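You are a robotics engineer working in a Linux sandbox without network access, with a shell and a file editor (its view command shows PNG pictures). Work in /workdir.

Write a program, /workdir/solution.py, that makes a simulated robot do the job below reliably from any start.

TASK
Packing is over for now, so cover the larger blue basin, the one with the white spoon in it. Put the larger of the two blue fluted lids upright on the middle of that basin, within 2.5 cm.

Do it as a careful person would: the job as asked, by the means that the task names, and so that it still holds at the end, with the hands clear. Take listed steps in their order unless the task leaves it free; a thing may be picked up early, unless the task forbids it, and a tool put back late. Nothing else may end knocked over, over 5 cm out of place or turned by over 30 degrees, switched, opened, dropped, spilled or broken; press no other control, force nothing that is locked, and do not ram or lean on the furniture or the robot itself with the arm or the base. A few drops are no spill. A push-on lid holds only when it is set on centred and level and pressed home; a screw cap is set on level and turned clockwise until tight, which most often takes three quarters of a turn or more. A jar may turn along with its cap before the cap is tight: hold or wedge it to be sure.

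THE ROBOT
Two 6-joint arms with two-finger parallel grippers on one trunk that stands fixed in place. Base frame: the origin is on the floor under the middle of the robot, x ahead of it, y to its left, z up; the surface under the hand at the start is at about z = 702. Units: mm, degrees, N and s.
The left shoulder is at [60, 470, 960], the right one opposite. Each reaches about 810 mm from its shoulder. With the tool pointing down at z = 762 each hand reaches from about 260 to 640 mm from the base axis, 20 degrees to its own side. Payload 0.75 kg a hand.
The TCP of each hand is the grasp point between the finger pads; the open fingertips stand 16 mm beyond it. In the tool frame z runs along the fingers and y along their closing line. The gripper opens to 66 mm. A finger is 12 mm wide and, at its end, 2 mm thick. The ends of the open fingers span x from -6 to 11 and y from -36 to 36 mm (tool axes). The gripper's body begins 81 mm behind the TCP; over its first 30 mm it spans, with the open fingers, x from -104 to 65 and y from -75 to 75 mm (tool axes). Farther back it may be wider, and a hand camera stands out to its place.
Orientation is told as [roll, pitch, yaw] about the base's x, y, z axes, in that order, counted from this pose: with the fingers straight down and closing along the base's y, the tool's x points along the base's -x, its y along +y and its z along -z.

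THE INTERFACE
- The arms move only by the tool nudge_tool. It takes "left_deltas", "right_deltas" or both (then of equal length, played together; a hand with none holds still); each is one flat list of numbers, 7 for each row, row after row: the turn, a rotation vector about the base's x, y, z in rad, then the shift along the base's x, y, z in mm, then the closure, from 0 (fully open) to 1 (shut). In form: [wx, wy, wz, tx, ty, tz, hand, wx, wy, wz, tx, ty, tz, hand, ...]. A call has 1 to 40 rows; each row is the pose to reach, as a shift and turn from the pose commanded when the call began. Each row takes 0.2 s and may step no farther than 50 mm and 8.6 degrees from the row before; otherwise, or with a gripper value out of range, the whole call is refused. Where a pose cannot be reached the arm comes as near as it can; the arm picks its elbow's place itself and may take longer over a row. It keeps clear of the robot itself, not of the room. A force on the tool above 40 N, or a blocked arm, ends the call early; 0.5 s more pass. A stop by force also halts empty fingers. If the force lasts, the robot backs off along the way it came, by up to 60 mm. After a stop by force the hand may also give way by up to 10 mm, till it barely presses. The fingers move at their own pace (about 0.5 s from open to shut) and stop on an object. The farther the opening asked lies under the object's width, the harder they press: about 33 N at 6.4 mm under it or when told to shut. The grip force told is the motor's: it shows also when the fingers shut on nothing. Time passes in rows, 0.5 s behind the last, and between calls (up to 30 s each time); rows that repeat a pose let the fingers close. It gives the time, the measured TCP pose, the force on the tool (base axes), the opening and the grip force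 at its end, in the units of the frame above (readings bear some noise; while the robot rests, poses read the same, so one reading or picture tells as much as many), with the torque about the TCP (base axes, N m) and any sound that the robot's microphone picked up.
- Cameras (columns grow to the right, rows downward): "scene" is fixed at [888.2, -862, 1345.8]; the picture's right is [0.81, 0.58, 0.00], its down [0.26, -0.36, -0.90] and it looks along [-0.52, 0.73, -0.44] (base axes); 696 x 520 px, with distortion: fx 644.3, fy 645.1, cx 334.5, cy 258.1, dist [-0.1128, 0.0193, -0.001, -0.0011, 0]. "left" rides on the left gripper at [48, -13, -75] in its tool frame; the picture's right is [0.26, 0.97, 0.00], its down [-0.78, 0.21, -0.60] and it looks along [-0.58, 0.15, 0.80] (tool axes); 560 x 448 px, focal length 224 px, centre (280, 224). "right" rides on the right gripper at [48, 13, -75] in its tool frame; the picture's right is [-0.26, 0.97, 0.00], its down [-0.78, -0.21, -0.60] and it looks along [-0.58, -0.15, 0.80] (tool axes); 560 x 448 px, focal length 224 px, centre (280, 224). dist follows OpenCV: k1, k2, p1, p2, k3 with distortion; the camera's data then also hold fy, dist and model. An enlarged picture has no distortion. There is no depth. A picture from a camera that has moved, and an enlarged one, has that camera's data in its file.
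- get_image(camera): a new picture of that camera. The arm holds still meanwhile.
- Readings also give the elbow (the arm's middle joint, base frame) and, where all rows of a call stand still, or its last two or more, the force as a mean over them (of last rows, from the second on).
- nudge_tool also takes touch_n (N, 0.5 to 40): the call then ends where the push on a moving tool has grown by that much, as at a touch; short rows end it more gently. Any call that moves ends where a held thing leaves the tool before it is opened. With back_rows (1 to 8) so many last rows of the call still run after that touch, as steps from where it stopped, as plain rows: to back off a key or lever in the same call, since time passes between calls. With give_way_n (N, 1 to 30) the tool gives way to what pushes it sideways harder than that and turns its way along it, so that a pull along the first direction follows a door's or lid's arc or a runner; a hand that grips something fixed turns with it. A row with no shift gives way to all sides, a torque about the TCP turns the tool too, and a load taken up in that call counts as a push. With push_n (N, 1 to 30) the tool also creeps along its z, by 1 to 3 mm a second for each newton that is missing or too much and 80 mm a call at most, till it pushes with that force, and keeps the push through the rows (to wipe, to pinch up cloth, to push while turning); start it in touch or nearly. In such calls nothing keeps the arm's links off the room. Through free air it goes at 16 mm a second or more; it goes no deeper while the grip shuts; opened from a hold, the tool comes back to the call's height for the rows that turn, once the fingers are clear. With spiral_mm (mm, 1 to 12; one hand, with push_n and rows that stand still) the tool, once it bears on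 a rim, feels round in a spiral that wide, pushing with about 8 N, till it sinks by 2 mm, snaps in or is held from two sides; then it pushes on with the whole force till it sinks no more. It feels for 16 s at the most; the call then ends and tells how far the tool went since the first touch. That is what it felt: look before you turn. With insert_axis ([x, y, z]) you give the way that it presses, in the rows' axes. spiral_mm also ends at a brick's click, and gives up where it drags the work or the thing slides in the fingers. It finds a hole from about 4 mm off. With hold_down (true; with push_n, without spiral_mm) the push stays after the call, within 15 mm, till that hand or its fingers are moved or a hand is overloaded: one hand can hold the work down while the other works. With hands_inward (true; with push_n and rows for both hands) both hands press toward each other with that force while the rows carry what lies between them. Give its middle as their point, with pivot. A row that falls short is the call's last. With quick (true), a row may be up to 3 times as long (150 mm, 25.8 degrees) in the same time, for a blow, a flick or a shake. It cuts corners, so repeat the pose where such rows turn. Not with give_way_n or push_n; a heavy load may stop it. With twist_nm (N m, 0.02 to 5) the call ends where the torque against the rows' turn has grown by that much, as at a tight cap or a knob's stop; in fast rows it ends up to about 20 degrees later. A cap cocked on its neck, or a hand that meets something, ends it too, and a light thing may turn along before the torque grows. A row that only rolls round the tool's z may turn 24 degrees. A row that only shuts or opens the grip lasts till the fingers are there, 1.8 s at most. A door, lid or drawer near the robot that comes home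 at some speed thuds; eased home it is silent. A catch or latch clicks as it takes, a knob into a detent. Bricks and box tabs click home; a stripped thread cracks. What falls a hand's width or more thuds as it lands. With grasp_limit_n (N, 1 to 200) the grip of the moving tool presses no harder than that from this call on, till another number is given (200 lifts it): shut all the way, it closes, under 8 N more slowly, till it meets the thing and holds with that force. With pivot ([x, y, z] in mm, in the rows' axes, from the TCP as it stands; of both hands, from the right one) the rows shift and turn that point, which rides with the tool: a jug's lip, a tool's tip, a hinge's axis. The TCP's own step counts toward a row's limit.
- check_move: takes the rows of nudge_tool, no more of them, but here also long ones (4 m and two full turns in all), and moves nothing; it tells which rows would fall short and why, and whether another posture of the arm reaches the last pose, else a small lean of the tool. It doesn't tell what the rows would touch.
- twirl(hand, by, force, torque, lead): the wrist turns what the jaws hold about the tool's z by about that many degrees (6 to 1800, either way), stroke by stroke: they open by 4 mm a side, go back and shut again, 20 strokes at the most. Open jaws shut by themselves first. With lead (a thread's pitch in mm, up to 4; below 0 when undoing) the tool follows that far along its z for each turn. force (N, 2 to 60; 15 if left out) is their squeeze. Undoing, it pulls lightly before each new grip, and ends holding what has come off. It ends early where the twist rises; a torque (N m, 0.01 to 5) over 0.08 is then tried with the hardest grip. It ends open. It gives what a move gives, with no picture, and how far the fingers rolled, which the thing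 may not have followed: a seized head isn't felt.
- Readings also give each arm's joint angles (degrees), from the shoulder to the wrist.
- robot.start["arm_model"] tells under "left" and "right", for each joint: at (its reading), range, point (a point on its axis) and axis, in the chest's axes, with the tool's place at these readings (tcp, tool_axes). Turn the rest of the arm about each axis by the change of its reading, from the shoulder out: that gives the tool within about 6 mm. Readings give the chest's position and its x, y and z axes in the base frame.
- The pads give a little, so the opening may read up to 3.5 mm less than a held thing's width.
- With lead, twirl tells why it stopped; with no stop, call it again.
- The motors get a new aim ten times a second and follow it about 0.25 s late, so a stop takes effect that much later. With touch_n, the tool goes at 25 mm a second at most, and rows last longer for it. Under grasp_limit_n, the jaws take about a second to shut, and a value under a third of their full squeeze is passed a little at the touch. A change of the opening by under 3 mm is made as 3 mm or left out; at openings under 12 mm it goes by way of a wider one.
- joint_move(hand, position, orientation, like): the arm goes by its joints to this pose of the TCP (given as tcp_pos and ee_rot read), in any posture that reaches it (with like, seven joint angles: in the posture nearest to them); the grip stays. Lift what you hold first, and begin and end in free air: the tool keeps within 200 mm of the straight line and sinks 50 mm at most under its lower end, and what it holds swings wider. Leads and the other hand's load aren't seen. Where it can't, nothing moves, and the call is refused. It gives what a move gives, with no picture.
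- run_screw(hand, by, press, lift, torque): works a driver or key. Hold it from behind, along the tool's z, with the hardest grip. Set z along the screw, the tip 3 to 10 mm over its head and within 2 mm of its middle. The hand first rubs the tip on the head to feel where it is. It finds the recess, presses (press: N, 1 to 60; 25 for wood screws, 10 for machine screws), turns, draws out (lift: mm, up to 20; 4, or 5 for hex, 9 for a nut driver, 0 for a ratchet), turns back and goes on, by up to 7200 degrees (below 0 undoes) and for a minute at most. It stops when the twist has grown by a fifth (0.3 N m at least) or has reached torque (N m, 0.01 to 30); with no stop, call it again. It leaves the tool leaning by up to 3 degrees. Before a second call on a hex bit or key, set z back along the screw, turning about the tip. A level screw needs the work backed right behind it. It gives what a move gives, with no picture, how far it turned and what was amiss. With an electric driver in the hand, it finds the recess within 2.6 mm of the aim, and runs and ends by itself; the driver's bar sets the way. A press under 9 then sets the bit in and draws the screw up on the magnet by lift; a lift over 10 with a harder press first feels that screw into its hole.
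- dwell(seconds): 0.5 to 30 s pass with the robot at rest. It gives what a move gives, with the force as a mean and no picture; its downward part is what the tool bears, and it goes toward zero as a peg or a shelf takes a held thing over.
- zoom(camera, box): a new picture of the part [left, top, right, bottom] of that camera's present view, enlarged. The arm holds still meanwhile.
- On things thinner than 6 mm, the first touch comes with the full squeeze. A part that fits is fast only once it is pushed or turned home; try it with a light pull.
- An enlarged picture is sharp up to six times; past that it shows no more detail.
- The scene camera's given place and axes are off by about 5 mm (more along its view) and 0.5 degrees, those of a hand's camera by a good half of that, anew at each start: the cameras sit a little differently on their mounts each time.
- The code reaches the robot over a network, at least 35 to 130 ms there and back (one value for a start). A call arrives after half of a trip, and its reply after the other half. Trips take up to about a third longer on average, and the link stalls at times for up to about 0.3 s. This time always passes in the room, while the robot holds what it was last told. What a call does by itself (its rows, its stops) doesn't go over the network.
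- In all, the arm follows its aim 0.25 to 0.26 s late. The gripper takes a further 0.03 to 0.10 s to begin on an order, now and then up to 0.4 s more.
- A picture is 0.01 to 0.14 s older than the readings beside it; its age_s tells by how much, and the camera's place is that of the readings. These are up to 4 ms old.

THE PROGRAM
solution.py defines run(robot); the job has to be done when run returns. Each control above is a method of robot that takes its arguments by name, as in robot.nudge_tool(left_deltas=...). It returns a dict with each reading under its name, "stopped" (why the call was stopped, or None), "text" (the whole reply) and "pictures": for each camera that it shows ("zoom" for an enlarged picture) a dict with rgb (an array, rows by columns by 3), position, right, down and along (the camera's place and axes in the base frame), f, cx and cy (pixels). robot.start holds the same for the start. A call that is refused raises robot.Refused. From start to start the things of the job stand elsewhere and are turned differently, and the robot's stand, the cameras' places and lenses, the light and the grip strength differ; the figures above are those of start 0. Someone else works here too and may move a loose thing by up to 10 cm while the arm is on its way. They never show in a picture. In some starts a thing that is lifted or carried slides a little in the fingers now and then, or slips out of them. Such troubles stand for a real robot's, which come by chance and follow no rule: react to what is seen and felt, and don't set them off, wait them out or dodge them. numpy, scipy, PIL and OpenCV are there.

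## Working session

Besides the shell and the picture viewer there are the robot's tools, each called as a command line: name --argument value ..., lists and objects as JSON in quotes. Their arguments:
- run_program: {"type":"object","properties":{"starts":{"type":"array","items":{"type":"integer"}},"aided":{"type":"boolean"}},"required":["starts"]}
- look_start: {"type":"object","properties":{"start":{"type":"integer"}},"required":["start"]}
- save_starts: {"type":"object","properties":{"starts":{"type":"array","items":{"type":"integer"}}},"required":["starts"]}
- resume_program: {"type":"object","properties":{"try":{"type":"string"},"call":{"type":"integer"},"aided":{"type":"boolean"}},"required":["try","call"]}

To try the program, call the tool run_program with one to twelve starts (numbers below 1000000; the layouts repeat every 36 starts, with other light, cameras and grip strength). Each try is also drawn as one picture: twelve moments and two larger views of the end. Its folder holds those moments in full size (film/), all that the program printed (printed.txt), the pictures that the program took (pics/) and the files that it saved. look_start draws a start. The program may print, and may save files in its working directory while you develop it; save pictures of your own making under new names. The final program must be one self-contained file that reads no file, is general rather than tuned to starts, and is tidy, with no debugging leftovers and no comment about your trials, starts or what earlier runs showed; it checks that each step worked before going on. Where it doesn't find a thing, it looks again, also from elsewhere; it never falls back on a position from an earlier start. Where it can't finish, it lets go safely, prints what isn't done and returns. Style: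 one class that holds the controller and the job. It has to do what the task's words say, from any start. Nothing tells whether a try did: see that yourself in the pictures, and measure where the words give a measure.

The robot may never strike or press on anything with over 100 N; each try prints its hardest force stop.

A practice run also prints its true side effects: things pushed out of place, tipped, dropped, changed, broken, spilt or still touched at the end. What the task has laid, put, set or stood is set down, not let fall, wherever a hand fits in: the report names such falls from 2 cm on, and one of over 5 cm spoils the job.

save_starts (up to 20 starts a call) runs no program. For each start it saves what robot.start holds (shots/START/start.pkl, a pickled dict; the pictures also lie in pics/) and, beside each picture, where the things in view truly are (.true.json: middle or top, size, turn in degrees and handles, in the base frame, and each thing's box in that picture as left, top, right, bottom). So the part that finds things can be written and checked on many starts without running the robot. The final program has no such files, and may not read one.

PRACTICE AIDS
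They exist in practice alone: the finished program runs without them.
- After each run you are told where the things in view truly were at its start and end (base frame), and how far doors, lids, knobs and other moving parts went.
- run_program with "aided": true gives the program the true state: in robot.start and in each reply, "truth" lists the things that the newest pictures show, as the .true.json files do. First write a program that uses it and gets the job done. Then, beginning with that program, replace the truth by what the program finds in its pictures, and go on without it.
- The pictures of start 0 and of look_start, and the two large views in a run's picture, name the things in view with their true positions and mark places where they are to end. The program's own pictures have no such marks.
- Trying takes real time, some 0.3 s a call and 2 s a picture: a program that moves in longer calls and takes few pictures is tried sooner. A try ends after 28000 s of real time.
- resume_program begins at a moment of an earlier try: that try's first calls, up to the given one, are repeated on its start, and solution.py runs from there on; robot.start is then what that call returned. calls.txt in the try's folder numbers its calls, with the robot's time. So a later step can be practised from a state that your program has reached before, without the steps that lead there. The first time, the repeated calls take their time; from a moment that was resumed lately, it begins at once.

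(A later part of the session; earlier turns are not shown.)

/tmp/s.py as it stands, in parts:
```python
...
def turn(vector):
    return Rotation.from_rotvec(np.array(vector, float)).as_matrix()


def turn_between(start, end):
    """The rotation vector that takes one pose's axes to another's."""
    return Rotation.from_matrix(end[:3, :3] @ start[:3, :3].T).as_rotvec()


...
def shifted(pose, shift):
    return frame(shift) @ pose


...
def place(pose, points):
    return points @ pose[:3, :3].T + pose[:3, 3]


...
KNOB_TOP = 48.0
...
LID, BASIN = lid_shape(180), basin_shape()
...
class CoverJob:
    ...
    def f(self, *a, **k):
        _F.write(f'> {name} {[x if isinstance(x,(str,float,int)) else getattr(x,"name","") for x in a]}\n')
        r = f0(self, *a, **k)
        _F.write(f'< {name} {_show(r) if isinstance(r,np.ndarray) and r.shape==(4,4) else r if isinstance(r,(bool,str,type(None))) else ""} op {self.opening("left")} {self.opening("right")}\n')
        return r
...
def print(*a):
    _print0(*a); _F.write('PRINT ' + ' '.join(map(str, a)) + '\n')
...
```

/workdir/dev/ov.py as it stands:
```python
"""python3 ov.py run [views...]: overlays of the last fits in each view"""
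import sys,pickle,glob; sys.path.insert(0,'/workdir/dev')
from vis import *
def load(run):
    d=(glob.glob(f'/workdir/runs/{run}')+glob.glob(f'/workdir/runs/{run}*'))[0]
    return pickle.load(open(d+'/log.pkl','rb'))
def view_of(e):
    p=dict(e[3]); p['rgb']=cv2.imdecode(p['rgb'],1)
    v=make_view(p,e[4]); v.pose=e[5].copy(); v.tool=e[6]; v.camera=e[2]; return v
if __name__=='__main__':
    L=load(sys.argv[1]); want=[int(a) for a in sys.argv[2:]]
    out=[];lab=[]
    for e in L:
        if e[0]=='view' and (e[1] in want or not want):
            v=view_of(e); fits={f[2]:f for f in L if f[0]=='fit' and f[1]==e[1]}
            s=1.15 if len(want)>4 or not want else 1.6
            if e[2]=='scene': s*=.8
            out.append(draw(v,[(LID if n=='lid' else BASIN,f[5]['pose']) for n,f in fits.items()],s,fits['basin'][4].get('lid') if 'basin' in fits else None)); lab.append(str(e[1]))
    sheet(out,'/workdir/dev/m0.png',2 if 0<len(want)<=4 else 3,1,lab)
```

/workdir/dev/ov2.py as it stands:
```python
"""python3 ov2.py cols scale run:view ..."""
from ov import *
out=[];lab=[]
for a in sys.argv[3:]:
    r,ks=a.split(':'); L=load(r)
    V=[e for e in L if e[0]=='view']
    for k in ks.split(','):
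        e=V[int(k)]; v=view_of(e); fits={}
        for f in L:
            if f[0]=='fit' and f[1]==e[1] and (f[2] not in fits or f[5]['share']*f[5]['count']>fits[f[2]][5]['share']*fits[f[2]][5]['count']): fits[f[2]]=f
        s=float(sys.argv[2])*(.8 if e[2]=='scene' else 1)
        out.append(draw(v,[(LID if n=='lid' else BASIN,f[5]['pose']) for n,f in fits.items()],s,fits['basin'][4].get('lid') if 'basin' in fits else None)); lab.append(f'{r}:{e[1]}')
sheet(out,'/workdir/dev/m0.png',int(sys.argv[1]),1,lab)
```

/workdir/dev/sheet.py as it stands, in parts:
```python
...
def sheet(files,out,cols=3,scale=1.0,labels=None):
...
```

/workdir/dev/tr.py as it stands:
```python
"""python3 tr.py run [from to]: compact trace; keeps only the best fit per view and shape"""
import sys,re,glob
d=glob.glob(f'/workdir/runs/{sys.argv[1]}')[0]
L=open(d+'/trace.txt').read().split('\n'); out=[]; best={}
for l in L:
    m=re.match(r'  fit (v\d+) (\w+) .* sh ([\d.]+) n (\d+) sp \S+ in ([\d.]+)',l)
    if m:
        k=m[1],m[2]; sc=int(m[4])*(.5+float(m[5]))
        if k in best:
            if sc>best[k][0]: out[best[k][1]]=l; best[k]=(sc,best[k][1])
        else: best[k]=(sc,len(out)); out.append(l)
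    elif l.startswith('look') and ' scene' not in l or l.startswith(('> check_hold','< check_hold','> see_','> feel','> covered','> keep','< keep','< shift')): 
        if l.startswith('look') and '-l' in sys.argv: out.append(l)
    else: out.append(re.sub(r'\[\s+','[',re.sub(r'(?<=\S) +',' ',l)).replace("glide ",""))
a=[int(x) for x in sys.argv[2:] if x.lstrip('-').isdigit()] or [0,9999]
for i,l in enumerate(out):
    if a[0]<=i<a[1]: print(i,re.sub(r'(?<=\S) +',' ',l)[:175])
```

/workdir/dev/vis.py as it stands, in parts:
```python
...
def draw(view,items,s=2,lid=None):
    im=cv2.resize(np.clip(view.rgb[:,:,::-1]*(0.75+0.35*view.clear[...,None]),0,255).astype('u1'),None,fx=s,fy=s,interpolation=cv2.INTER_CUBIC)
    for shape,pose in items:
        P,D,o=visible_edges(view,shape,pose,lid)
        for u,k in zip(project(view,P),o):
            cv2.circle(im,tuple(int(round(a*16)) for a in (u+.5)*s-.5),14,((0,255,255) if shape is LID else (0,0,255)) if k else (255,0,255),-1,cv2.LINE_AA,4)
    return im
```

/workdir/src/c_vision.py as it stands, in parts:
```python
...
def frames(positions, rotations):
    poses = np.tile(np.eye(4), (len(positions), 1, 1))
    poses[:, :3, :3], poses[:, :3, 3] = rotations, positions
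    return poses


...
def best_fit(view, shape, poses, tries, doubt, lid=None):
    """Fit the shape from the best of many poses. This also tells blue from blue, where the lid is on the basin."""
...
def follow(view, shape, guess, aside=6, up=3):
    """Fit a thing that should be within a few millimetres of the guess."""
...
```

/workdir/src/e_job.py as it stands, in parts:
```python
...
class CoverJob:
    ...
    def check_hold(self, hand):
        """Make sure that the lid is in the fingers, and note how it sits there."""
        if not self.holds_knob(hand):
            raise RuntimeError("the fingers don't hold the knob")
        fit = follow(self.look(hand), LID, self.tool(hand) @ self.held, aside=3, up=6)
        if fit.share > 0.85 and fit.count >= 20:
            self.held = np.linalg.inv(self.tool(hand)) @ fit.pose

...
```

run_program --starts '[7,11,14,25,31,4]' --aided true

```text
start 7: the program ran to its end; ended at 864 s after 508 calls; force stops 0; side effects: none; picture: runs/010_start7/film.png
truly, at the start (base frame, mm): large fluted lid middle [424.0, 198.0, 726.0], turned -90.0 degrees; large serving basin middle [440.0, -18.0, 743.0], turned -90.0 degrees; serving spoon middle [413.0, -27.0, 747.0], turned 39.0 degrees; icing crumb middle [385.0, -13.0, 707.0], turned -92.0 degrees; icing crumb middle [423.0, -62.0, 706.0], turned -92.0 degrees; icing crumb middle [370.0, 11.0, 707.0], turned -92.0 degrees; broken biscuit middle [388.0, 14.0, 709.0], turned -92.0 degrees; icing crumb middle [371.0, 21.0, 707.0], turned -92.0 degrees; icing crumb middle [376.0, 32.0, 708.0], turned -92.0 degrees; icing crumb middle [392.0, 32.0, 708.0], turned -93.0 degrees; ring biscuit middle [516.0, -24.0, 711.0], turned -92.0 degrees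; ring biscuit middle [517.0, 15.0, 712.0], turned -92.0 degrees; crumpled film bag middle [683.0, 267.0, 710.0], its own corners [[642.0, 213.0, 710.0], [711.0, 206.0, 711.0], [723.0, 316.0, 709.0], [653.0, 323.0, 709.0]], 100% lying open; taped biscuit carton middle [756.0, -39.0, 822.0], turned -88.0 degrees
truly, at the end (base frame, mm): large fluted lid middle [456.0, -5.0, 802.0], turned -91.0 degrees; large serving basin middle [455.0, -4.0, 743.0], turned -90.0 degrees; taped biscuit carton middle [756.0, -39.0, 822.0], turned -88.0 degrees; crumpled film bag middle [683.0, 267.0, 710.0], its own corners [[642.0, 213.0, 710.0], [711.0, 206.0, 711.0], [723.0, 316.0, 709.0], [653.0, 323.0, 709.0]], 100% lying open
setup the lid is no longer where it was
Starting afresh, since the left arm was stopped: stopped in row 9 (left hand): the held thing left the tool; the commanded pose is now the measured one.
Done: the large lid lies on the middle of the large basin.
setup the right arm cannot reach that far
Done: the large lid lies on the middle of the large basin.
setup the right arm cannot reach that far
Done: the large lid lies on the middle of the large basin.
setup the right arm cannot reach that far
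Done: the large lid lies on the middle of the large basin.
Done: the large lid lies on the middle of the large basin.
setup the right arm cannot reach that far
Done: the large lid lies on the middle of the large basin.
setup the right arm cannot reach that far
Done: the large lid lies on the middle of the large basin.

start 11: the program ran to its end; ended at 219 s after 144 calls; force stops 0; side effects: none; picture: runs/010_start11/film.png
truly, at the start (base frame, mm): large fluted lid middle [305.0, -81.0, 726.0], turned -90.0 degrees; large serving basin middle [390.0, -321.0, 743.0], turned -90.0 degrees; serving spoon middle [363.0, -330.0, 747.0], turned 39.0 degrees; icing crumb middle [373.0, -365.0, 706.0], turned -92.0 degrees; icing crumb middle [335.0, -316.0, 707.0], turned -92.0 degrees; broken biscuit middle [338.0, -289.0, 709.0], turned -92.0 degrees; icing crumb middle [320.0, -292.0, 707.0], turned -92.0 degrees; ring biscuit middle [466.0, -327.0, 711.0], turned -92.0 degrees; icing crumb middle [321.0, -282.0, 707.0], turned -92.0 degrees; icing crumb middle [342.0, -271.0, 708.0], turned -93.0 degrees; icing crumb middle [326.0, -271.0, 708.0], turned -92.0 degrees; ring biscuit middle [467.0, -288.0, 712.0], turned -92.0 degrees; taped biscuit carton middle [706.0, -89.0, 822.0], turned -88.0 degrees
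truly, at the end (base frame, mm): large fluted lid middle [383.0, -319.0, 806.0], turned -88.0 degrees; large serving basin middle [388.0, -319.0, 743.0], turned -90.0 degrees; four-ring packet middle [553.0, 577.0, 714.0], turned -97.0 degrees; full carrier bag middle [497.0, 675.0, 731.0], turned -102.0 degrees; taped biscuit carton middle [706.0, -89.0, 822.0], turned -88.0 degrees
Done: the large lid lies on the middle of the large basin.
Done: the large lid lies on the middle of the large basin.

start 14: the program ran to its end; ended at 284 s after 180 calls; force stops 0; side effects: none; picture: runs/010_start14/film.png
truly, at the start (base frame, mm): large fluted lid middle [363.0, 284.0, 726.0], turned -90.0 degrees; large serving basin middle [390.0, 79.0, 743.0], turned -90.0 degrees; serving spoon middle [363.0, 70.0, 747.0], turned 39.0 degrees; icing crumb middle [335.0, 84.0, 707.0], turned -92.0 degrees; icing crumb middle [320.0, 108.0, 707.0], turned -92.0 degrees; broken biscuit middle [338.0, 111.0, 709.0], turned -92.0 degrees; icing crumb middle [321.0, 118.0, 707.0], turned -92.0 degrees; icing crumb middle [326.0, 129.0, 708.0], turned -92.0 degrees; icing crumb middle [342.0, 129.0, 708.0], turned -93.0 degrees; ring biscuit middle [466.0, 73.0, 711.0], turned -92.0 degrees; four-ring packet middle [553.0, 627.0, 714.0], turned -97.0 degrees; full carrier bag middle [497.0, 725.0, 731.0], turned -102.0 degrees; crumpled film bag middle [633.0, 267.0, 710.0], its own corners [[592.0, 213.0, 710.0], [661.0, 206.0, 711.0], [673.0, 316.0, 709.0], [603.0, 323.0, 709.0]], 100% lying open; taped biscuit carton middle [706.0, -39.0, 822.0], turned -88.0 degrees; small fluted lid middle [680.0, 653.0, 730.0], turned -93.0 degrees; rubber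 scrap middle [735.0, 467.0, 709.0], turned -90.0 degrees
truly, at the end (base frame, mm): large fluted lid middle [385.0, 78.0, 807.0], turned -93.0 degrees; large serving basin middle [393.0, 76.0, 743.0], turned -90.0 degrees; serving spoon middle [373.0, 69.0, 746.0], turned 42.0 degrees; taped biscuit carton middle [706.0, -39.0, 822.0], turned -88.0 degrees; crumpled film bag middle [633.0, 267.0, 710.0], its own corners [[592.0, 213.0, 710.0], [661.0, 206.0, 711.0], [673.0, 316.0, 709.0], [603.0, 323.0, 709.0]], 100% lying open
Done: the large lid lies on the middle of the large basin.
Starting afresh, since the left arm was stopped: stopped in row 9 (left hand): the held thing left the tool; the commanded pose is now the measured one.
Done: the large lid lies on the middle of the large basin.

start 25: the program ran to its end; ended at 790 s after 442 calls; force stops 0; side effects: none; picture: runs/010_start25/film.png
truly, at the start (base frame, mm): large fluted lid middle [294.0, 330.0, 726.0], turned -90.0 degrees; large serving basin middle [340.0, 30.0, 743.0], turned -90.0 degrees; serving spoon middle [313.0, 21.0, 747.0], turned 39.0 degrees; ring biscuit middle [416.0, 24.0, 711.0], turned -92.0 degrees; ring biscuit middle [417.0, 63.0, 712.0], turned -92.0 degrees; icing crumb middle [285.0, 35.0, 707.0], turned -92.0 degrees; broken biscuit middle [288.0, 62.0, 709.0], turned -92.0 degrees; icing crumb middle [292.0, 80.0, 708.0], turned -93.0 degrees; icing crumb middle [270.0, 59.0, 707.0], turned -92.0 degrees; icing crumb middle [276.0, 80.0, 708.0], turned -92.0 degrees; taped biscuit carton middle [656.0, -39.0, 822.0], turned -88.0 degrees; four-ring packet middle [503.0, 627.0, 714.0], turned -97.0 degrees; crumpled film bag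 middle [583.0, 268.0, 710.0], its own corners [[542.0, 213.0, 710.0], [611.0, 206.0, 711.0], [623.0, 316.0, 709.0], [553.0, 323.0, 709.0]], 100% lying open; full carrier bag middle [447.0, 725.0, 731.0], turned -102.0 degrees
truly, at the end (base frame, mm): large fluted lid middle [354.0, 33.0, 802.0], turned -88.0 degrees; large serving basin middle [354.0, 33.0, 743.0], turned -88.0 degrees; taped biscuit carton middle [656.0, -39.0, 822.0], turned -88.0 degrees; crumpled film bag middle [583.0, 268.0, 710.0], its own corners [[542.0, 213.0, 710.0], [611.0, 206.0, 711.0], [623.0, 316.0, 709.0], [553.0, 323.0, 709.0]], 100% lying open
setup the lid is no longer where it was
Done: the large lid lies on the middle of the large basin.
Starting afresh, since the left arm was stopped: stopped in row 8 (left hand): the held thing left the tool; the commanded pose is now the measured one.
Starting afresh, since the left arm was stopped: stopped in row 14 (left hand): the held thing left the tool; the commanded pose is now the measured one.
Done: the large lid lies on the middle of the large basin.
setup the right arm cannot reach that far
Done: the large lid lies on the middle of the large basin.
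setup the right arm cannot reach that far
Done: the large lid lies on the middle of the large basin.
setup the right arm was stopped: stopped in row 4 (right hand): the held thing left the tool; the commanded pose is now the measured one
Done: the large lid lies on the middle of the large basin.
Done: the large lid lies on the middle of the large basin.

start 31: the program ran to its end; ended at 221 s after 146 calls; force stops 0; side effects: none; picture: runs/010_start31/film.png
truly, at the start (base frame, mm): large fluted lid middle [364.0, -67.0, 726.0], turned -90.0 degrees; large serving basin middle [390.0, -293.0, 743.0], turned -90.0 degrees; serving spoon middle [363.0, -302.0, 747.0], turned 39.0 degrees; icing crumb middle [335.0, -288.0, 707.0], turned -92.0 degrees; icing crumb middle [320.0, -264.0, 707.0], turned -92.0 degrees; broken biscuit middle [338.0, -261.0, 709.0], turned -92.0 degrees; icing crumb middle [321.0, -254.0, 707.0], turned -92.0 degrees; icing crumb middle [326.0, -243.0, 708.0], turned -92.0 degrees; icing crumb middle [342.0, -243.0, 708.0], turned -93.0 degrees; ring biscuit middle [466.0, -299.0, 711.0], turned -92.0 degrees; ring biscuit middle [467.0, -260.0, 712.0], turned -92.0 degrees
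truly, at the end (base frame, mm): large fluted lid middle [382.0, -286.0, 810.0], turned -89.0 degrees; large serving basin middle [385.0, -291.0, 743.0], turned -90.0 degrees; serving spoon middle [360.0, -299.0, 747.0], turned 39.0 degrees; four-ring packet middle [553.0, 627.0, 714.0], turned -97.0 degrees; taped biscuit carton middle [706.0, -39.0, 822.0], turned -88.0 degrees
Done: the large lid lies on the middle of the large basin.
Done: the large lid lies on the middle of the large basin.

start 4: the program ran to its end; ended at 934 s after 548 calls; force stops 0; side effects: none; picture: runs/010_start4/film.png
truly, at the start (base frame, mm): large fluted lid middle [369.0, 165.0, 726.0], turned -90.0 degrees; large serving basin middle [440.0, -153.0, 743.0], turned -90.0 degrees; serving spoon middle [413.0, -162.0, 747.0], turned 39.0 degrees; icing crumb middle [385.0, -148.0, 707.0], turned -92.0 degrees; broken biscuit middle [388.0, -121.0, 709.0], turned -92.0 degrees; icing crumb middle [370.0, -124.0, 707.0], turned -92.0 degrees; icing crumb middle [371.0, -114.0, 707.0], turned -92.0 degrees; icing crumb middle [392.0, -103.0, 708.0], turned -93.0 degrees; icing crumb middle [376.0, -103.0, 708.0], turned -92.0 degrees; ring biscuit middle [516.0, -159.0, 711.0], turned -92.0 degrees; ring biscuit middle [517.0, -120.0, 712.0], turned -92.0 degrees; taped biscuit carton middle [756.0, 11.0, 822.0], turned -88.0 degrees
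truly, at the end (base frame, mm): large fluted lid middle [446.0, -149.0, 802.0], turned -90.0 degrees; large serving basin middle [446.0, -149.0, 743.0], turned -90.0 degrees; serving spoon middle [431.0, -155.0, 745.0], turned 44.0 degrees; taped biscuit carton middle [756.0, 11.0, 822.0], turned -88.0 degrees
setup the lid is no longer where it was
Done: the large lid lies on the middle of the large basin.
setup the right arm cannot reach that far
Done: the large lid lies on the middle of the large basin.
setup the right arm was stopped: stopped in row 4 (right hand): the held thing left the tool; the commanded pose is now the measured one
Done: the large lid lies on the middle of the large basin.
Done: the large lid lies on the middle of the large basin.
setup the right arm cannot reach that far
Done: the large lid lies on the middle of the large basin.
Starting afresh, since the right arm was stopped: stopped in row 6 (right hand): the held thing left the tool; the commanded pose is now the measured one.
Starting afresh, since the right arm was stopped: stopped in row 16 (right hand): the held thing left the tool; the commanded pose is now the measured one.
Done: the large lid lies on the middle of the large basin.
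```

```bash
cd /workdir; for r in 7 11 14 25 31 4; do echo "=== $r"; grep -E "^(TRUE|DROP|PRINT|PLAN)" runs/010_start$r/trace.txt | sed -e 's/tilt \[.*//' -e 's/\.0//g' -e 's/PRINT //' -e 's/: the large lid lies.*//' -e 's/Starting afresh, since/AF/' -e 's/stopped: stopped in row//' -e 's/; the commanded.*//' | cut -c1-100 | head -32; done
```

```text
=== 7
TRUE f:[424, 198, 726] y-90 t0 s:[440, -18, 743] y-90 t0
PLAN left yaw -60 lean 21 end [439.5 -21.  783.3] yaw -1.6 
TRUE f:[386, 239, 726] y-90 t0 s:[440, -18, 743] y-90 t0
setup the lid is no longer where it was
PLAN left yaw -60 lean 21 end [440.3 -13.9 791.9] yaw -5.4 
AF the left arm was  9 (left hand): the held thing left the tool
TRUE f:[361, 276, 726] y-77 t0 s:[440, -18, 743] y-90 t0
PLAN left yaw -60 lean 21 end [440.6 -13.9 792.5] yaw -5.3 
TRUE f:[440, -18, 809] y-98 t0 s:[440, -18, 743] y-90 t0
PLAN right yaw 60 lean 14 end [441.5 -14.4 792.5] yaw -5.5 
TRUE f:[442, -15, 810] y-91 t0 s:[440, -18, 743] y-90 t0
Done
PLAN right yaw 60 lean 14 end [440.2 -15.4 793. ] yaw -5.6 
setup the right arm cannot reach that far
TRUE f:[446, -9, 806] y-88 t3 s:[445, -13, 743] y-90 t0
Done
PLAN right yaw 60 lean 14 end [444.9 -10.1 793. ] yaw -5.2 
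setup the right arm cannot reach that far
TRUE f:[451, -6, 806] y-88 t3 s:[449, -13, 743] y-89 t0
Done
PLAN right yaw 60 lean 21 end [449.  -17.3 783.8] yaw -0.4 
setup the right arm cannot reach that far
TRUE f:[454, -6, 809] y-88 t3 s:[451, -10, 743] y-89 t0
Done
PLAN right yaw 60 lean 21 end [452.  -14.6 783.8] yaw -0.9 
DROP 2 44 -1 38
TRUE f:[456, 34, 809] y-91 t0 s:[451, -11, 743] y-89 t0
PLAN right yaw 60 lean 21 end [450.  -12.8 782.1] yaw -0.9 
TRUE f:[451, -4, 806] y-90 t3 s:[451, -10, 743] y-89 t0
Done
PLAN right yaw 60 lean 14 end [450.  -13.6 783.3] yaw -0.7 
setup the right arm cannot reach that far
=== 11
TRUE f:[305, -81, 726] y-90 t0 s:[390, -321, 743] y-90 t0
PLAN right yaw 60 lean 0 end [ 384.4 -320.9  787.8] yaw -0.1 
DROP -32 154 2 38
TRUE f:[339, -171, 767] y-83 t36 s:[390, -321, 743] y-90 t0
PLAN right yaw 60 lean 14 end [ 389.6 -317.6  787.9] yaw -0.1 
TRUE f:[387, -314, 806] y-89 t3 s:[389, -320, 743] y-90 t0
Done
PLAN right yaw 60 lean 0 end [ 385.4 -321.1  787.9] yaw -0.1 
DROP -16 57 -2 38
TRUE f:[375, -264, 809] y-91 t0 s:[388, -320, 743] y-90 t0
PLAN right yaw 60 lean 0 end [ 381.  -321.2  788.6] yaw 0.3 
TRUE f:[383, -319, 806] y-88 t2 s:[388, -319, 743] y-90 t0
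Done
=== 14
TRUE f:[363, 284, 726] y-90 t0 s:[390, 79, 743] y-90 t0
PLAN left yaw -60 lean 7 end [383.7  74.6 785.3] yaw 1.1 
DROP 4 45 3 38
TRUE f:[392, 124, 808] y-91 t4 s:[390, 79, 743] y-90 t0
PLAN left yaw -60 lean 7 end [383.4  74.2 786.8] yaw 1.6 
TRUE f:[395, 70, 806] y-90 t3 s:[392, 78, 743] y-90 t0
Done
PLAN left yaw -60 lean 7 end [386.8  74.4 787.5] yaw 1 
DROP 5 106 2 38
TRUE f:[394, 214, 776] y-92 t46 s:[393, 77, 743] y-90 t0
PLAN left yaw -60 lean 14 end [389.1  74.3 787. ] yaw 1.3 
AF the left arm was  9 (left hand): the held thing left the tool
TRUE f:[414, 240, 769] y-94 t34 s:[393, 77, 743] y-90 t0
PLAN left yaw -60 lean 14 end [385.6  74.6 786.9] yaw 1.4 
TRUE f:[385, 78, 807] y-93 t2 s:[393, 76, 743] y-90 t0
Done
=== 25
TRUE f:[294, 330, 726] y-90 t0 s:[340, 30, 743] y-90 t0
PLAN left yaw -60 lean 7 end [341.7  30.7 790.4] yaw -0.3 
TRUE f:[270, 279, 726] y-94 t0 s:[340, 30, 743] y-90 t0
setup the lid is no longer where it was
PLAN left yaw -120 lean 14 end [341.6  30.  790.5] yaw -0.3 
TRUE f:[343, 33, 809] y-100 t0 s:[340, 30, 743] y-90 t0
PLAN left yaw -60 lean 7 end [342.4  30.3 790.7] yaw -0.3 
TRUE f:[346, 23, 809] y-90 t4 s:[340, 29, 743] y-90 t0
Done
PLAN left yaw -60 lean 7 end [341.7  31.9 790.6] yaw -0.2 
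DROP -3 106 2 38
TRUE f:[312, 166, 772] y-85 t41 s:[340, 29, 743] y-90 t0
PLAN left yaw -60 lean 14 end [341.8  29.6 790.5] yaw -0.2 
AF the left arm was  8 (left hand): the held thing left the tool
TRUE f:[306, 184, 767] y-87 t36 s:[340, 29, 743] y-90 t0
PLAN left yaw -60 lean 14 end [340.1  26.7 790.5] yaw -0.2 
AF the left arm was  14 (left hand): the held thing left the tool
TRUE f:[305, 187, 767] y-87 t35 s:[341, 29, 743] y-90 t0
PLAN left yaw -60 lean 14 end [341.   27.3 790.5] yaw -0.4 
TRUE f:[340, 22, 806] y-91 t3 s:[340, 28, 743] y-90 t0
Done
PLAN right yaw 60 lean 14 end [344.6  29.5 790.5] yaw -0.4 
setup the right arm cannot reach that far
TRUE f:[348, 27, 806] y-90 t2 s:[342, 28, 743] y-90 t0
Done
PLAN right yaw 60 lean 14 end [343.   27.9 791.1] yaw -0.5 
setup the right arm cannot reach that far
TRUE f:[351, 33, 806] y-90 t2 s:[345, 31, 743] y-90 t0
Done
PLAN right yaw 60 lean 14 end [347.2  32.9 791. ] yaw -0.1 
setup the right arm was  4 (right hand): the held thing left the tool
TRUE f:[354, 38, 806] y-89 t3 s:[352, 34, 743] y-88 t0
=== 31
TRUE f:[364, -67, 726] y-90 t0 s:[390, -293, 743] y-90 t0
PLAN right yaw 60 lean 0 end [ 384.7 -288.1  789.3] yaw -0.4 
DROP -5 49 -2 38
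TRUE f:[382, -245, 809] y-91 t0 s:[390, -293, 743] y-90 t0
PLAN right yaw 60 lean 0 end [ 385.6 -289.4  790.2] yaw -0.3 
TRUE f:[385, -291, 807] y-90 t2 s:[390, -293, 743] y-90 t0
Done
PLAN right yaw 60 lean 0 end [ 387.5 -288.8  790.4] yaw -0.5 
DROP -46 126 3 38
TRUE f:[354, -134, 767] y-88 t36 s:[385, -291, 743] y-90 t0
PLAN right yaw 60 lean 21 end [ 382.9 -287.3  790.6] yaw -0.7 
TRUE f:[382, -286, 810] y-89 t0 s:[385, -291, 743] y-90 t0
Done
=== 4
TRUE f:[369, 165, 726] y-90 t0 s:[440, -153, 743] y-90 t0
PLAN left yaw -60 lean 0 end [317.   51.1 702. ] yaw 0.5 
PLAN left yaw -60 lean 0 end [317.   51.1 702. ] yaw 0.5 
TRUE f:[406, 105, 726] y-90 t0 s:[440, -153, 743] y-90 t0
setup the lid is no longer where it was
PLAN left yaw -60 lean 0 end [317.   51.2 702. ] yaw 0.5 
TRUE f:[327, 55, 726] y-91 t0 s:[440, -153, 743] y-90 t0
PLAN right yaw 60 lean 7 end [ 434.8 -153.8  789.2] yaw 0.5 
TRUE f:[441, -149, 808] y-92 t3 s:[440, -153, 743] y-90 t0
Done
PLAN right yaw 60 lean 0 end [ 436.  -153.7  789.4] yaw 0.5 
setup the right arm cannot reach that far
TRUE f:[444, -146, 809] y-93 t1 s:[441, -152, 743] y-90 t0
Done
PLAN right yaw 60 lean 7 end [ 436.9 -153.4  789.6] yaw 0.4 
setup the right arm was  4 (right hand): the held thing left the tool
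TRUE f:[446, -145, 809] y-93 t1 s:[441, -152, 743] y-90 t0
Done
PLAN right yaw 60 lean 7 end [ 436.3 -152.9  789.7] yaw 0.3 
DROP 3 42 4 38
TRUE f:[445, -106, 809] y-87 t0 s:[441, -152, 743] y-90 t0
PLAN right yaw 60 lean 14 end [ 441.1 -155.3  790.2] yaw 0.5 
TRUE f:[445, -150, 803] y-90 t0 s:[443, -151, 743] y-90 t0
Done
PLAN right yaw 60 lean 0 end [ 440.1 -151.2  789.4] yaw 0.3 
setup the right arm cannot reach that far
TRUE f:[448, -149, 806] y-90 t2 s:[444, -150, 743] y-90 t0
Done
PLAN right yaw 60 lean 14 end [ 441.2 -150.7  789.6] yaw 0.1 
DROP -20 112 4 38
TRUE f:[407, -12, 770] y-82 t39 s:[446, -149, 743] y-90 t0
PLAN left yaw -120 lean 0 end [317.  109.7 702. ] yaw 0.2 
```

```bash
cd /workdir && python3 dev/tr.py 010_start25 | awk '/PLAN left yaw -120/{f=1} f{print; n++} n>62{exit}' | cut -c1-165
```

```text
38 PLAN left yaw -120 lean 14 end [341.6 30. 790.5] yaw -0.3 tilt [-0. 0.]
39     right to [350. -250. 1070.] way [11.8 189.9 29. ] err [-1.6 -0.1 7. ] [0. -1.4 -0. ] F [-11.5, -4.3, -5.6] op 65.9 
40     left to [370.2 78.9 1065.9] way [76.7 -251.1 41.2] err [-3.2 1.2 10.7] [-0.8 -1.1 -0.4] F [-17.2, 18.6, -10.6] op 65.9 
41   fit v13 basin [342.1 28.9 708.3] yaw -0.2 tilt [-0.3 0. ] d 1.5 sh 0.97 n 152 sp 0.6 in 0.98 ls 0.78
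42 < see_basin [342.3 30.6 708.1] yaw -0.2 tilt [-0. 0.] op 65.9 65.9
43 > close_in ['left', 'basin', '', '', '']
44     left to [354.9 52.4 940.3] way [-18.5 -25.3 -114.9] err [1.2 -0.4 -1.2] [0. -0.1 0.2] F [3.0, -2.2, 5.6] op 65.9 
45   fit v14 basin [341.8 30.2 707.1] yaw -0.2 tilt [-0.1 0.1] d 1.2 sh 0.99 n 117 sp 0.3 in 0.96 ls 0.82
46 < close_in [342.2 30.6 707. ] yaw -0.2 tilt [-0. 0.] op 65.9 65.9
47 > sight_basin ['right']
48   fit v15 basin [334.4 39.9 714. ] yaw 3.1 tilt [ 1.2 -1.6] d 18.6 sh 0.75 n 150 sp 0.9 in 0.87 ls 0.72
49 < sight_basin None op 65.9 65.9
50 > pick ['left', '']
51     left to [305. 325.4 981.3] way [-48.7 272.6 39.8] err [0.4 -0.2 -10.3] [1.3 0.8 0.2] F [12.6, -5.7, 2.0] op 65.9 
52   fit v16 lid [272.6 278. 706.1] yaw -4.3 tilt [ 0.6 -0.5] d 0.9 sh 0.93 n 146 sp 0.5 in 0.81 ls 0.61
53 < see_lid [270.2 274.9 706.9] yaw -4.3 tilt [0. -0.] op 65.9 65.9
54 > close_in ['left', 'lid', '', '', '']
55     left to [285.8 297.7 865.9] way [-18.8 -27.9 -125.7] err [2.3 -0.2 1.2] [-0.4 -0.5 0.1] F [2.9, 0.0, 5.9] op 65.9 
56   fit v17 lid [270.9 276.7 706.5] yaw -4.2 tilt [-0. -0.] d 1.3 sh 0.99 n 77 sp 0.3 in 0.69 ls 0.60
57     left to [277.5 286.6 802.4] way [-6. -11.3 -62.3] err [1. 1. -0.5] [0.2 0.3 -0. ] F [3.7, -1.6, 6.2] op 65.9 
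58   fit v18 lid [271.7 277.6 706.8] yaw -4.2 tilt [-0.3 0.4] d 1.2 sh 0.98 n 48 sp 0.3 in 0.53 ls 0.55
59     left to [274.5 281.2 770.7] way [-2. -4.4 -32.2] err [1.2 -1.6 0.6] [-0. -0.2 -0.1] F [-4.8, 3.4, 5.9] op 65.9 
60   fit v19 lid [271.8 278. 707.2] yaw -4.3 tilt [ 0. -0.1] d 0.6 sh 1.00 n 37 sp 0.3 in 0.56 ls 0.52
61 < close_in [271.7 278. 707.2] yaw -4.3 tilt [0. -0.] op 65.9 65.9
62     left to [272.2 278.8 762.4] way [-1.1 -4. -7.7] err [-0.1 -1.3 0. ] [0. -0.3 -0.4] F [-5.0, 5.5, 6.5] op 65.9 
63       creep [272.4 280.2 760.5] F [-5.6, 4.1, 6.5]
64       creep [272.7 279.9 758.4] F [-5.5, 4.1, 6.0]
65       creep [272.5 280. 756.6] F [-6.7, 6.0, 7.0]
66       creep [272.9 279.6 755.1] F [-3.3, 5.0, 6.5]
67     left to [272.9 279.6 756.6] way [0. 0. 1.5] err [-0.5 1.6 0. ] [0. 0.2 -0.1] F [1.2, -1.3, -8.5] op 65.9 
68 < feel_down op 65.9 65.9
69   fit v20 lid [273.8 276.2 707.4] yaw -4.4 tilt [ 0.1 -0.7] d 2.6 sh 0.95 n 21 sp 0.5 in 0.40 ls 0.53
70 < pick None op 25.0 65.9
71     left to [320.1 280. 771.5] way [46.4 1.9 14.7] err [2.4 -2.5 1.8] [-0.1 -0.4 -0.1] F [-11.2, 5.0, 3.1] op 25.0 
72   fit v21 lid [318.4 280.1 717.1] yaw -4.4 tilt [-0.5 -0.3] d 1.1 sh 0.82 n 23 sp 0.5 in 0.44 ls 0.51
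73     left to [320.1 280. 877.4] way [2.4 -2.5 107.7] err [-1.4 1.9 1. ] [-0.3 -0.1 -0. ] F [-1.0, 1.1, -10.8] op 24.6 
74     left to [342.5 32.6 877.4] way [21. -245.5 1. ] err [-1.6 -2.6 9.5] [-0.6 0. 0.2] F [-12.4, 16.7, -1.2] op 24.6 
75     left to [342.5 32.6 877.4] way [-1.6 -2.6 9.5] err [0.6 0.6 0.1] [-0.3 -0. -0.3] F [-1.1, 1.9, -8.6] op 24.6 
76 > set_down ['left', '']
77     left to [342.5 32.6 853.4] way [0.6 0.6 -23.9] err [-0.5 -0.5 -1.8] [0.3 0.5 0.2] F [3.1, -3.7, 5.3] op 24.6 
78     left to [342.5 32.6 840.4] way [-0.5 -0.5 -14.8] err [-0.5 0. -4.7] [0.4 -0.1 -0.3] F [0.5, 0.6, 11.2] op 24.6 
79     left to [343. 32.6 846.6] way [0. 0. 1.5] err [0. -0.1 0.2] [-0.1 -0. 0.1] F [-5.2, 5.6, -5.9] op 24.6 
80 < feel_down True op 24.6 65.9
81     left to [348.3 38. 878.4] way [3.8 6.6 29. ] err [2.1 -0.5 8. ] [-0.6 -0.7 0.1] F [-2.1, 2.2, -8.9] op 38.6 
82     left to [356.6 53.4 940. ] way [9.3 15. 67.7] err [-0.5 2.1 3.1] [-0.2 0. 0.2] F [-1.7, 0.6, -8.5] op 65.5 
83 < set_down None op 65.5 65.9
84 > find ['basin', '', '']
85     right to [340. -440. 1030.] way [-13.6 -192. -33.7] err [2.3 1.4 -3.3] [0.8 -0.1 -0.9] F [-11.0, 0.0, -7.6] op 65.9 
86     left to [342.2 30.6 1012. ] way [-15.4 -20.7 72.5] err [-1.4 1.3 3. ] [-1.6 0.4 0.5] F [-14.9, 24.8, -10.9] op 65.5 
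87 TRUE f:[343.0, 33.0, 809.0] y-100.0 t0 s:[340.0, 30.0, 743.0] y-90.0 t0
88   fit v25 basin [342.6 32.4 707.8] yaw -0.3 tilt [ 0.4 -0. ] d 2.0 sh 0.96 n 137 sp 0.5 in 0.71 ls 0.73
89 < see_basin [342.6 30.3 707.8] yaw -0.3 tilt [0. -0.] op 65.5 65.9
90 < find [342.6 30.3 707.8] yaw -0.3 tilt [0. -0.] op 65.5 65.9
91 > find ['lid', '', '']
92   fit v26 lid [348.3 28.6 776.7] yaw 169.7 tilt [-4.9 -0.8] d 14.8 sh 0.59 n 92 sp 1.0 in 0.73 ls 0.61
93   fit v26 basin [342.7 30.3 707.7] yaw -0.3 tilt [-0. -0.] d 0.1 sh 0.96 n 137 sp 0.5 in 0.77 ls 0.74
94 < see_lid [345.6 32.2 787.7] yaw -10.0 tilt [-0. 0.] op 65.5 65.9
95 < find [345.6 32.2 787.7] yaw -10.0 tilt [-0. 0.] op 65.5 65.9
96 < covered op 65.5 65.9
97 > shift_lid []
98 PLAN left yaw -60 lean 7 end [342.4 30.3 790.7] yaw -0.3 tilt [-0. -0.]
99 > pick ['left', '']
100     left to [336.4 57.6 1068.3] way [-7.2 28.3 59.3] err [1.9 1.1 -4.7] [0.3 0.4 -0.5] F [14.9, -23.0, 11.4] op 65.5 Traceback (most recent call last):
  File "/workdir/dev/tr.py", line 17, in <module>
    if a[0]<=i<a[1]: print(i,re.sub(r'(?<=\S) +',' ',l)[:175])
                     ~~~~~^^^^^^^^^^^^^^^^^^^^^^^^^^^^^^^^^^^^
BrokenPipeError: [Errno 32] Broken pipe
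```

```bash
cd /workdir/dev && python3 ov2.py 3 1.0 010_start25:20,21,22 && python3 - <<'P'
from bench import *
for r in sorted(os.path.basename(d) for d in glob.glob('/workdir/runs/010*')):
    L=load(r); txt=open(f'/workdir/runs/{r}/trace.txt').read(); o=[]
    for k in re.findall(r'> check_hold.*\nlook v(\d+)',txt):
        F=[f[5] for f in L if f[0]=='fit' and f[1]==int(k)]; f=max(F,key=lambda f:(f['count']+1)*(.5+f['inner']))
        o.append((int(k),f['share'],f['lines'],f['count']))
    o=np.array(o); print(r,len(o),np.percentile(o[:,1:],[10,50,90],0).round(2).tolist(),[f'{int(k)}:{s:.2f}/{l:.2f}' for k,s,l,n in o if s+2*l<1.5])
P
```

```text
010_start11 19 [[0.5, 0.44, 24.0], [0.85, 0.54, 33.0], [0.94, 0.65, 45.2]] ['45:0.51/0.47', '47:0.48/0.32', '48:0.48/0.31']
010_start14 22 [[0.62, 0.45, 28.0], [0.8, 0.56, 35.5], [0.98, 0.65, 42.9]] ['23:0.65/0.41', '26:0.58/0.46']
010_start25 50 [[0.28, 0.23, 7.8], [0.81, 0.55, 27.0], [0.97, 0.64, 38.0]] ['22:0.19/0.19', '23:0.45/0.24', '24:0.26/0.23', '32:0.49/0.47', '115:0.20/0.18', '116:0.29/0.18', '117:0.21/0.19', '118:0.26/0.13']
010_start31 20 [[0.57, 0.49, 25.9], [0.69, 0.54, 28.5], [0.95, 0.63, 42.0]] []
010_start4 62 [[0.63, 0.42, 20.2], [0.89, 0.58, 33.0], [0.98, 0.64, 45.0]] ['57:0.56/0.46', '66:0.63/0.38', '67:0.55/0.42', '75:0.54/0.31', '76:0.41/0.36', '77:0.63/0.33', '79:0.49/0.48']
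010_start7 63 [[0.45, 0.45, 16.0], [0.62, 0.54, 20.0], [0.89, 0.6, 27.6]] ['34:0.35/0.23', '35:0.27/0.31', '37:0.55/0.32', '46:0.41/0.45', '49:0.46/0.51', '57:0.41/0.53', '61:0.59/0.35', '74:0.42/0.49', '82:0.48/0.51', '87:0.46/0.44', '95:0.50/0.48', '107:0.44/0.51', '108:0.47/0.48', '109:0.47/0.49', '129:0.46/0.50', '132:0.44/0.49', '146:0.60/0.39']
```

View /workdir/dev/m0.png

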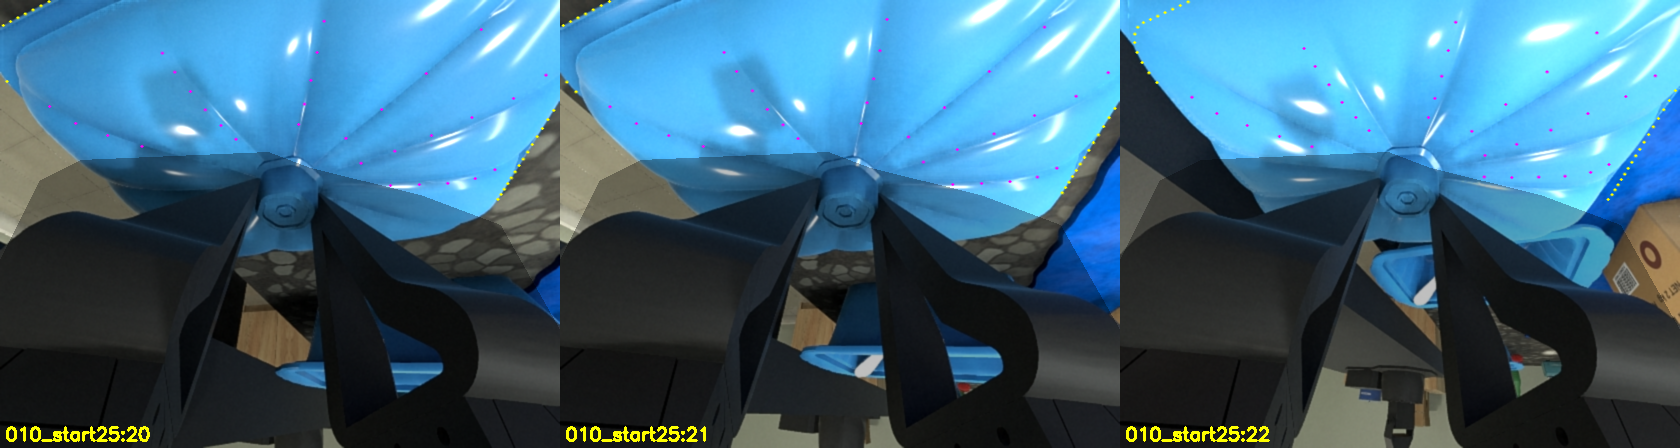

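```bash
cd /workdir/dev && cat > b8.py <<'P'
from bench import *
def in_hand(view, lid):
    knob = place(lid, np.array([0, 0, KNOB_TOP - 6]))
    turns = turn(np.radians(list(product(range(-9, 10, 3), range(-9, 10, 3), range(-18, 19, 2)))))
    turned = frames(knob - turns @ knob, turns) @ lid
    poses = np.vstack([shifted(turned, shift) for shift in product((-3, 0, 3), (-3, 0, 3), (-8, -4, 0, 4))])
    return best_fit(view, LID, poses, 6, (4, 4, 3, 3))
out=[];lab=[]
for a in sys.argv[1:]:
    r,ks=a.split(':'); L=load(r); V=[e for e in L if e[0]=='view']
    for k in map(int,ks.split(',')):
        v=view_of(V[k]); F=[f for f in L if f[0]=='fit' and f[1]==k]; g=F[0][3]; t0=time.time()
        q=follow(v,LID,g,3,6); f=in_hand(v,g)
        d=lambda f:f"{f.share:.2f}/{f.lines:.2f}/{f.count} d {(knob(f.pose)-knob(g))} {np.degrees(turn_between(g,f.pose))}"
        print(r[4:],k,'quick',d(q),'| wide',d(f),'%.1fs'%(time.time()-t0))
        out.append(draw(v,[(LID,f.pose)],1)[:260]); lab.append(f'{r[4:]}:{k}')
sheet(out[:9],'/workdir/dev/m0.png',3,1,lab[:9])
P
python3 b8.py 010_start25:22,23,24,115,117 010_start7:34,35,57 010_start11:47,45 010_start4:75,76,66 010_start14:23 010_start25:21,32| sed 's/  */ /g'
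```

```text
start25 22 quick 0.19/0.19/6 d [ 2.8 -2.4 -8.1] [-0.2 -0.1 -0.9] | wide 0.52/0.40/13 d [ 0.8 -3.7 -9.4] [ 1.9 -0.7 -4.5] 1.2s
start25 23 quick 0.45/0.24/14 d [ 2.8 -0.4 -7.3] [-1. -0.4 0.7] | wide 0.95/0.42/20 d [-3.7 -3. -9.1] [ 4. -3.2 -5.4] 1.0s
start25 24 quick 0.26/0.23/6 d [-1.9 2. -5.3] [ 0.7 -0.2 -0.4] | wide 0.20/0.37/2 d [ 2.8 -0.1 -8.5] [-3. 2.8 -9.9] 1.0s
start25 115 quick 0.20/0.18/6 d [ 1.5 -3.6 -6.5] [-0.2 0.1 0.3] | wide 0.61/0.42/14 d [ 3.9 -2.3 1.2] [ 0.2 -2.4 1.6] 1.2s
start25 117 quick 0.21/0.19/6 d [-3.7 -4.9 -4.2] [-0.1 -0.4 -0.4] | wide 0.40/0.24/8 d [ 0.1 1.1 -5.8] [ 8.2 -0.5 9.5] 1.0s
start7 34 quick 0.35/0.23/14 d [ 3.6 -2.2 -1.9] [-0. -0.1 0.4] | wide 0.71/0.54/22 d [-0.2 0.5 -2.7] [-0.5 -0.4 -7.4] 1.0s
start7 35 quick 0.27/0.31/10 d [4.3 3.8 0.4] [ 0.4 0.2 -0.6] | wide 0.71/0.56/24 d [ 3.1 -2.3 -3.6] [-4.7 -2.7 -8.5] 0.9s
start7 57 quick 0.41/0.53/15 d [ 1.9 1.6 -0.8] [-0.5 -0. -0. ] | wide 0.96/0.61/26 d [-3.1 0.2 5.6] [-2.7 -0.5 0.5] 0.9s
start11 47 quick 0.48/0.32/24 d [ 3. -3.5 -6.8] [-0.1 -0.5 -0.6] | wide 0.80/0.50/33 d [-5.6 1.9 6.8] [-6. 1.2 -0.5] 0.9s
start11 45 quick 0.51/0.47/24 d [-0.6 -0.4 4.6] [ 0.1 1. -0.5] | wide 0.76/0.52/32 d [-1.2 -1.2 1.4] [-4.4 5.7 -2.6] 0.9s
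start4 75 quick 0.54/0.31/19 d [-2.4 -5.1 -6. ] [-0.2 -0.2 0.1] | wide 0.50/0.48/21 d [ 3. -1.5 4.2] [ 5.6 -2.1 -0.9] 1.0s
start4 76 quick 0.41/0.36/17 d [ 2.7 1.7 -3.4] [-0.9 -1. -0. ] | wide 0.54/0.48/22 d [ 2.5 -1.5 4.9] [ 5.3 -2. -0.4] 1.0s
start4 66 quick 0.63/0.38/24 d [-1.1 -0.7 2.7] [ 0.1 0.3 -1.5] | wide 0.60/0.49/25 d [ 2.2 2.9 -2.5] [ 1.8 3.9 -3.3] 0.9s
start14 23 quick 0.65/0.41/28 d [-4.3 -2.2 -4.9] [1.4 0.2 1.6] | wide 0.86/0.51/36 d [ 0.9 -1. 4.6] [4.8 1. 1.8] 0.9s
start25 21 quick 0.82/0.51/23 d [ 1. -0.1 -3.3] [-0.6 -0.6 -0.2] | wide 0.82/0.51/28 d [ 2.2 -6.7 -3.4] [-0.1 0. 0.2] 0.9s
start25 32 quick 0.49/0.47/20 d [1. 0.2 2.6] [ 0.8 0.4 -1.4] | wide 0.64/0.51/23 d [4.4 0.2 5.2] [-0.1 2.4 -0.9] 0.9s
```

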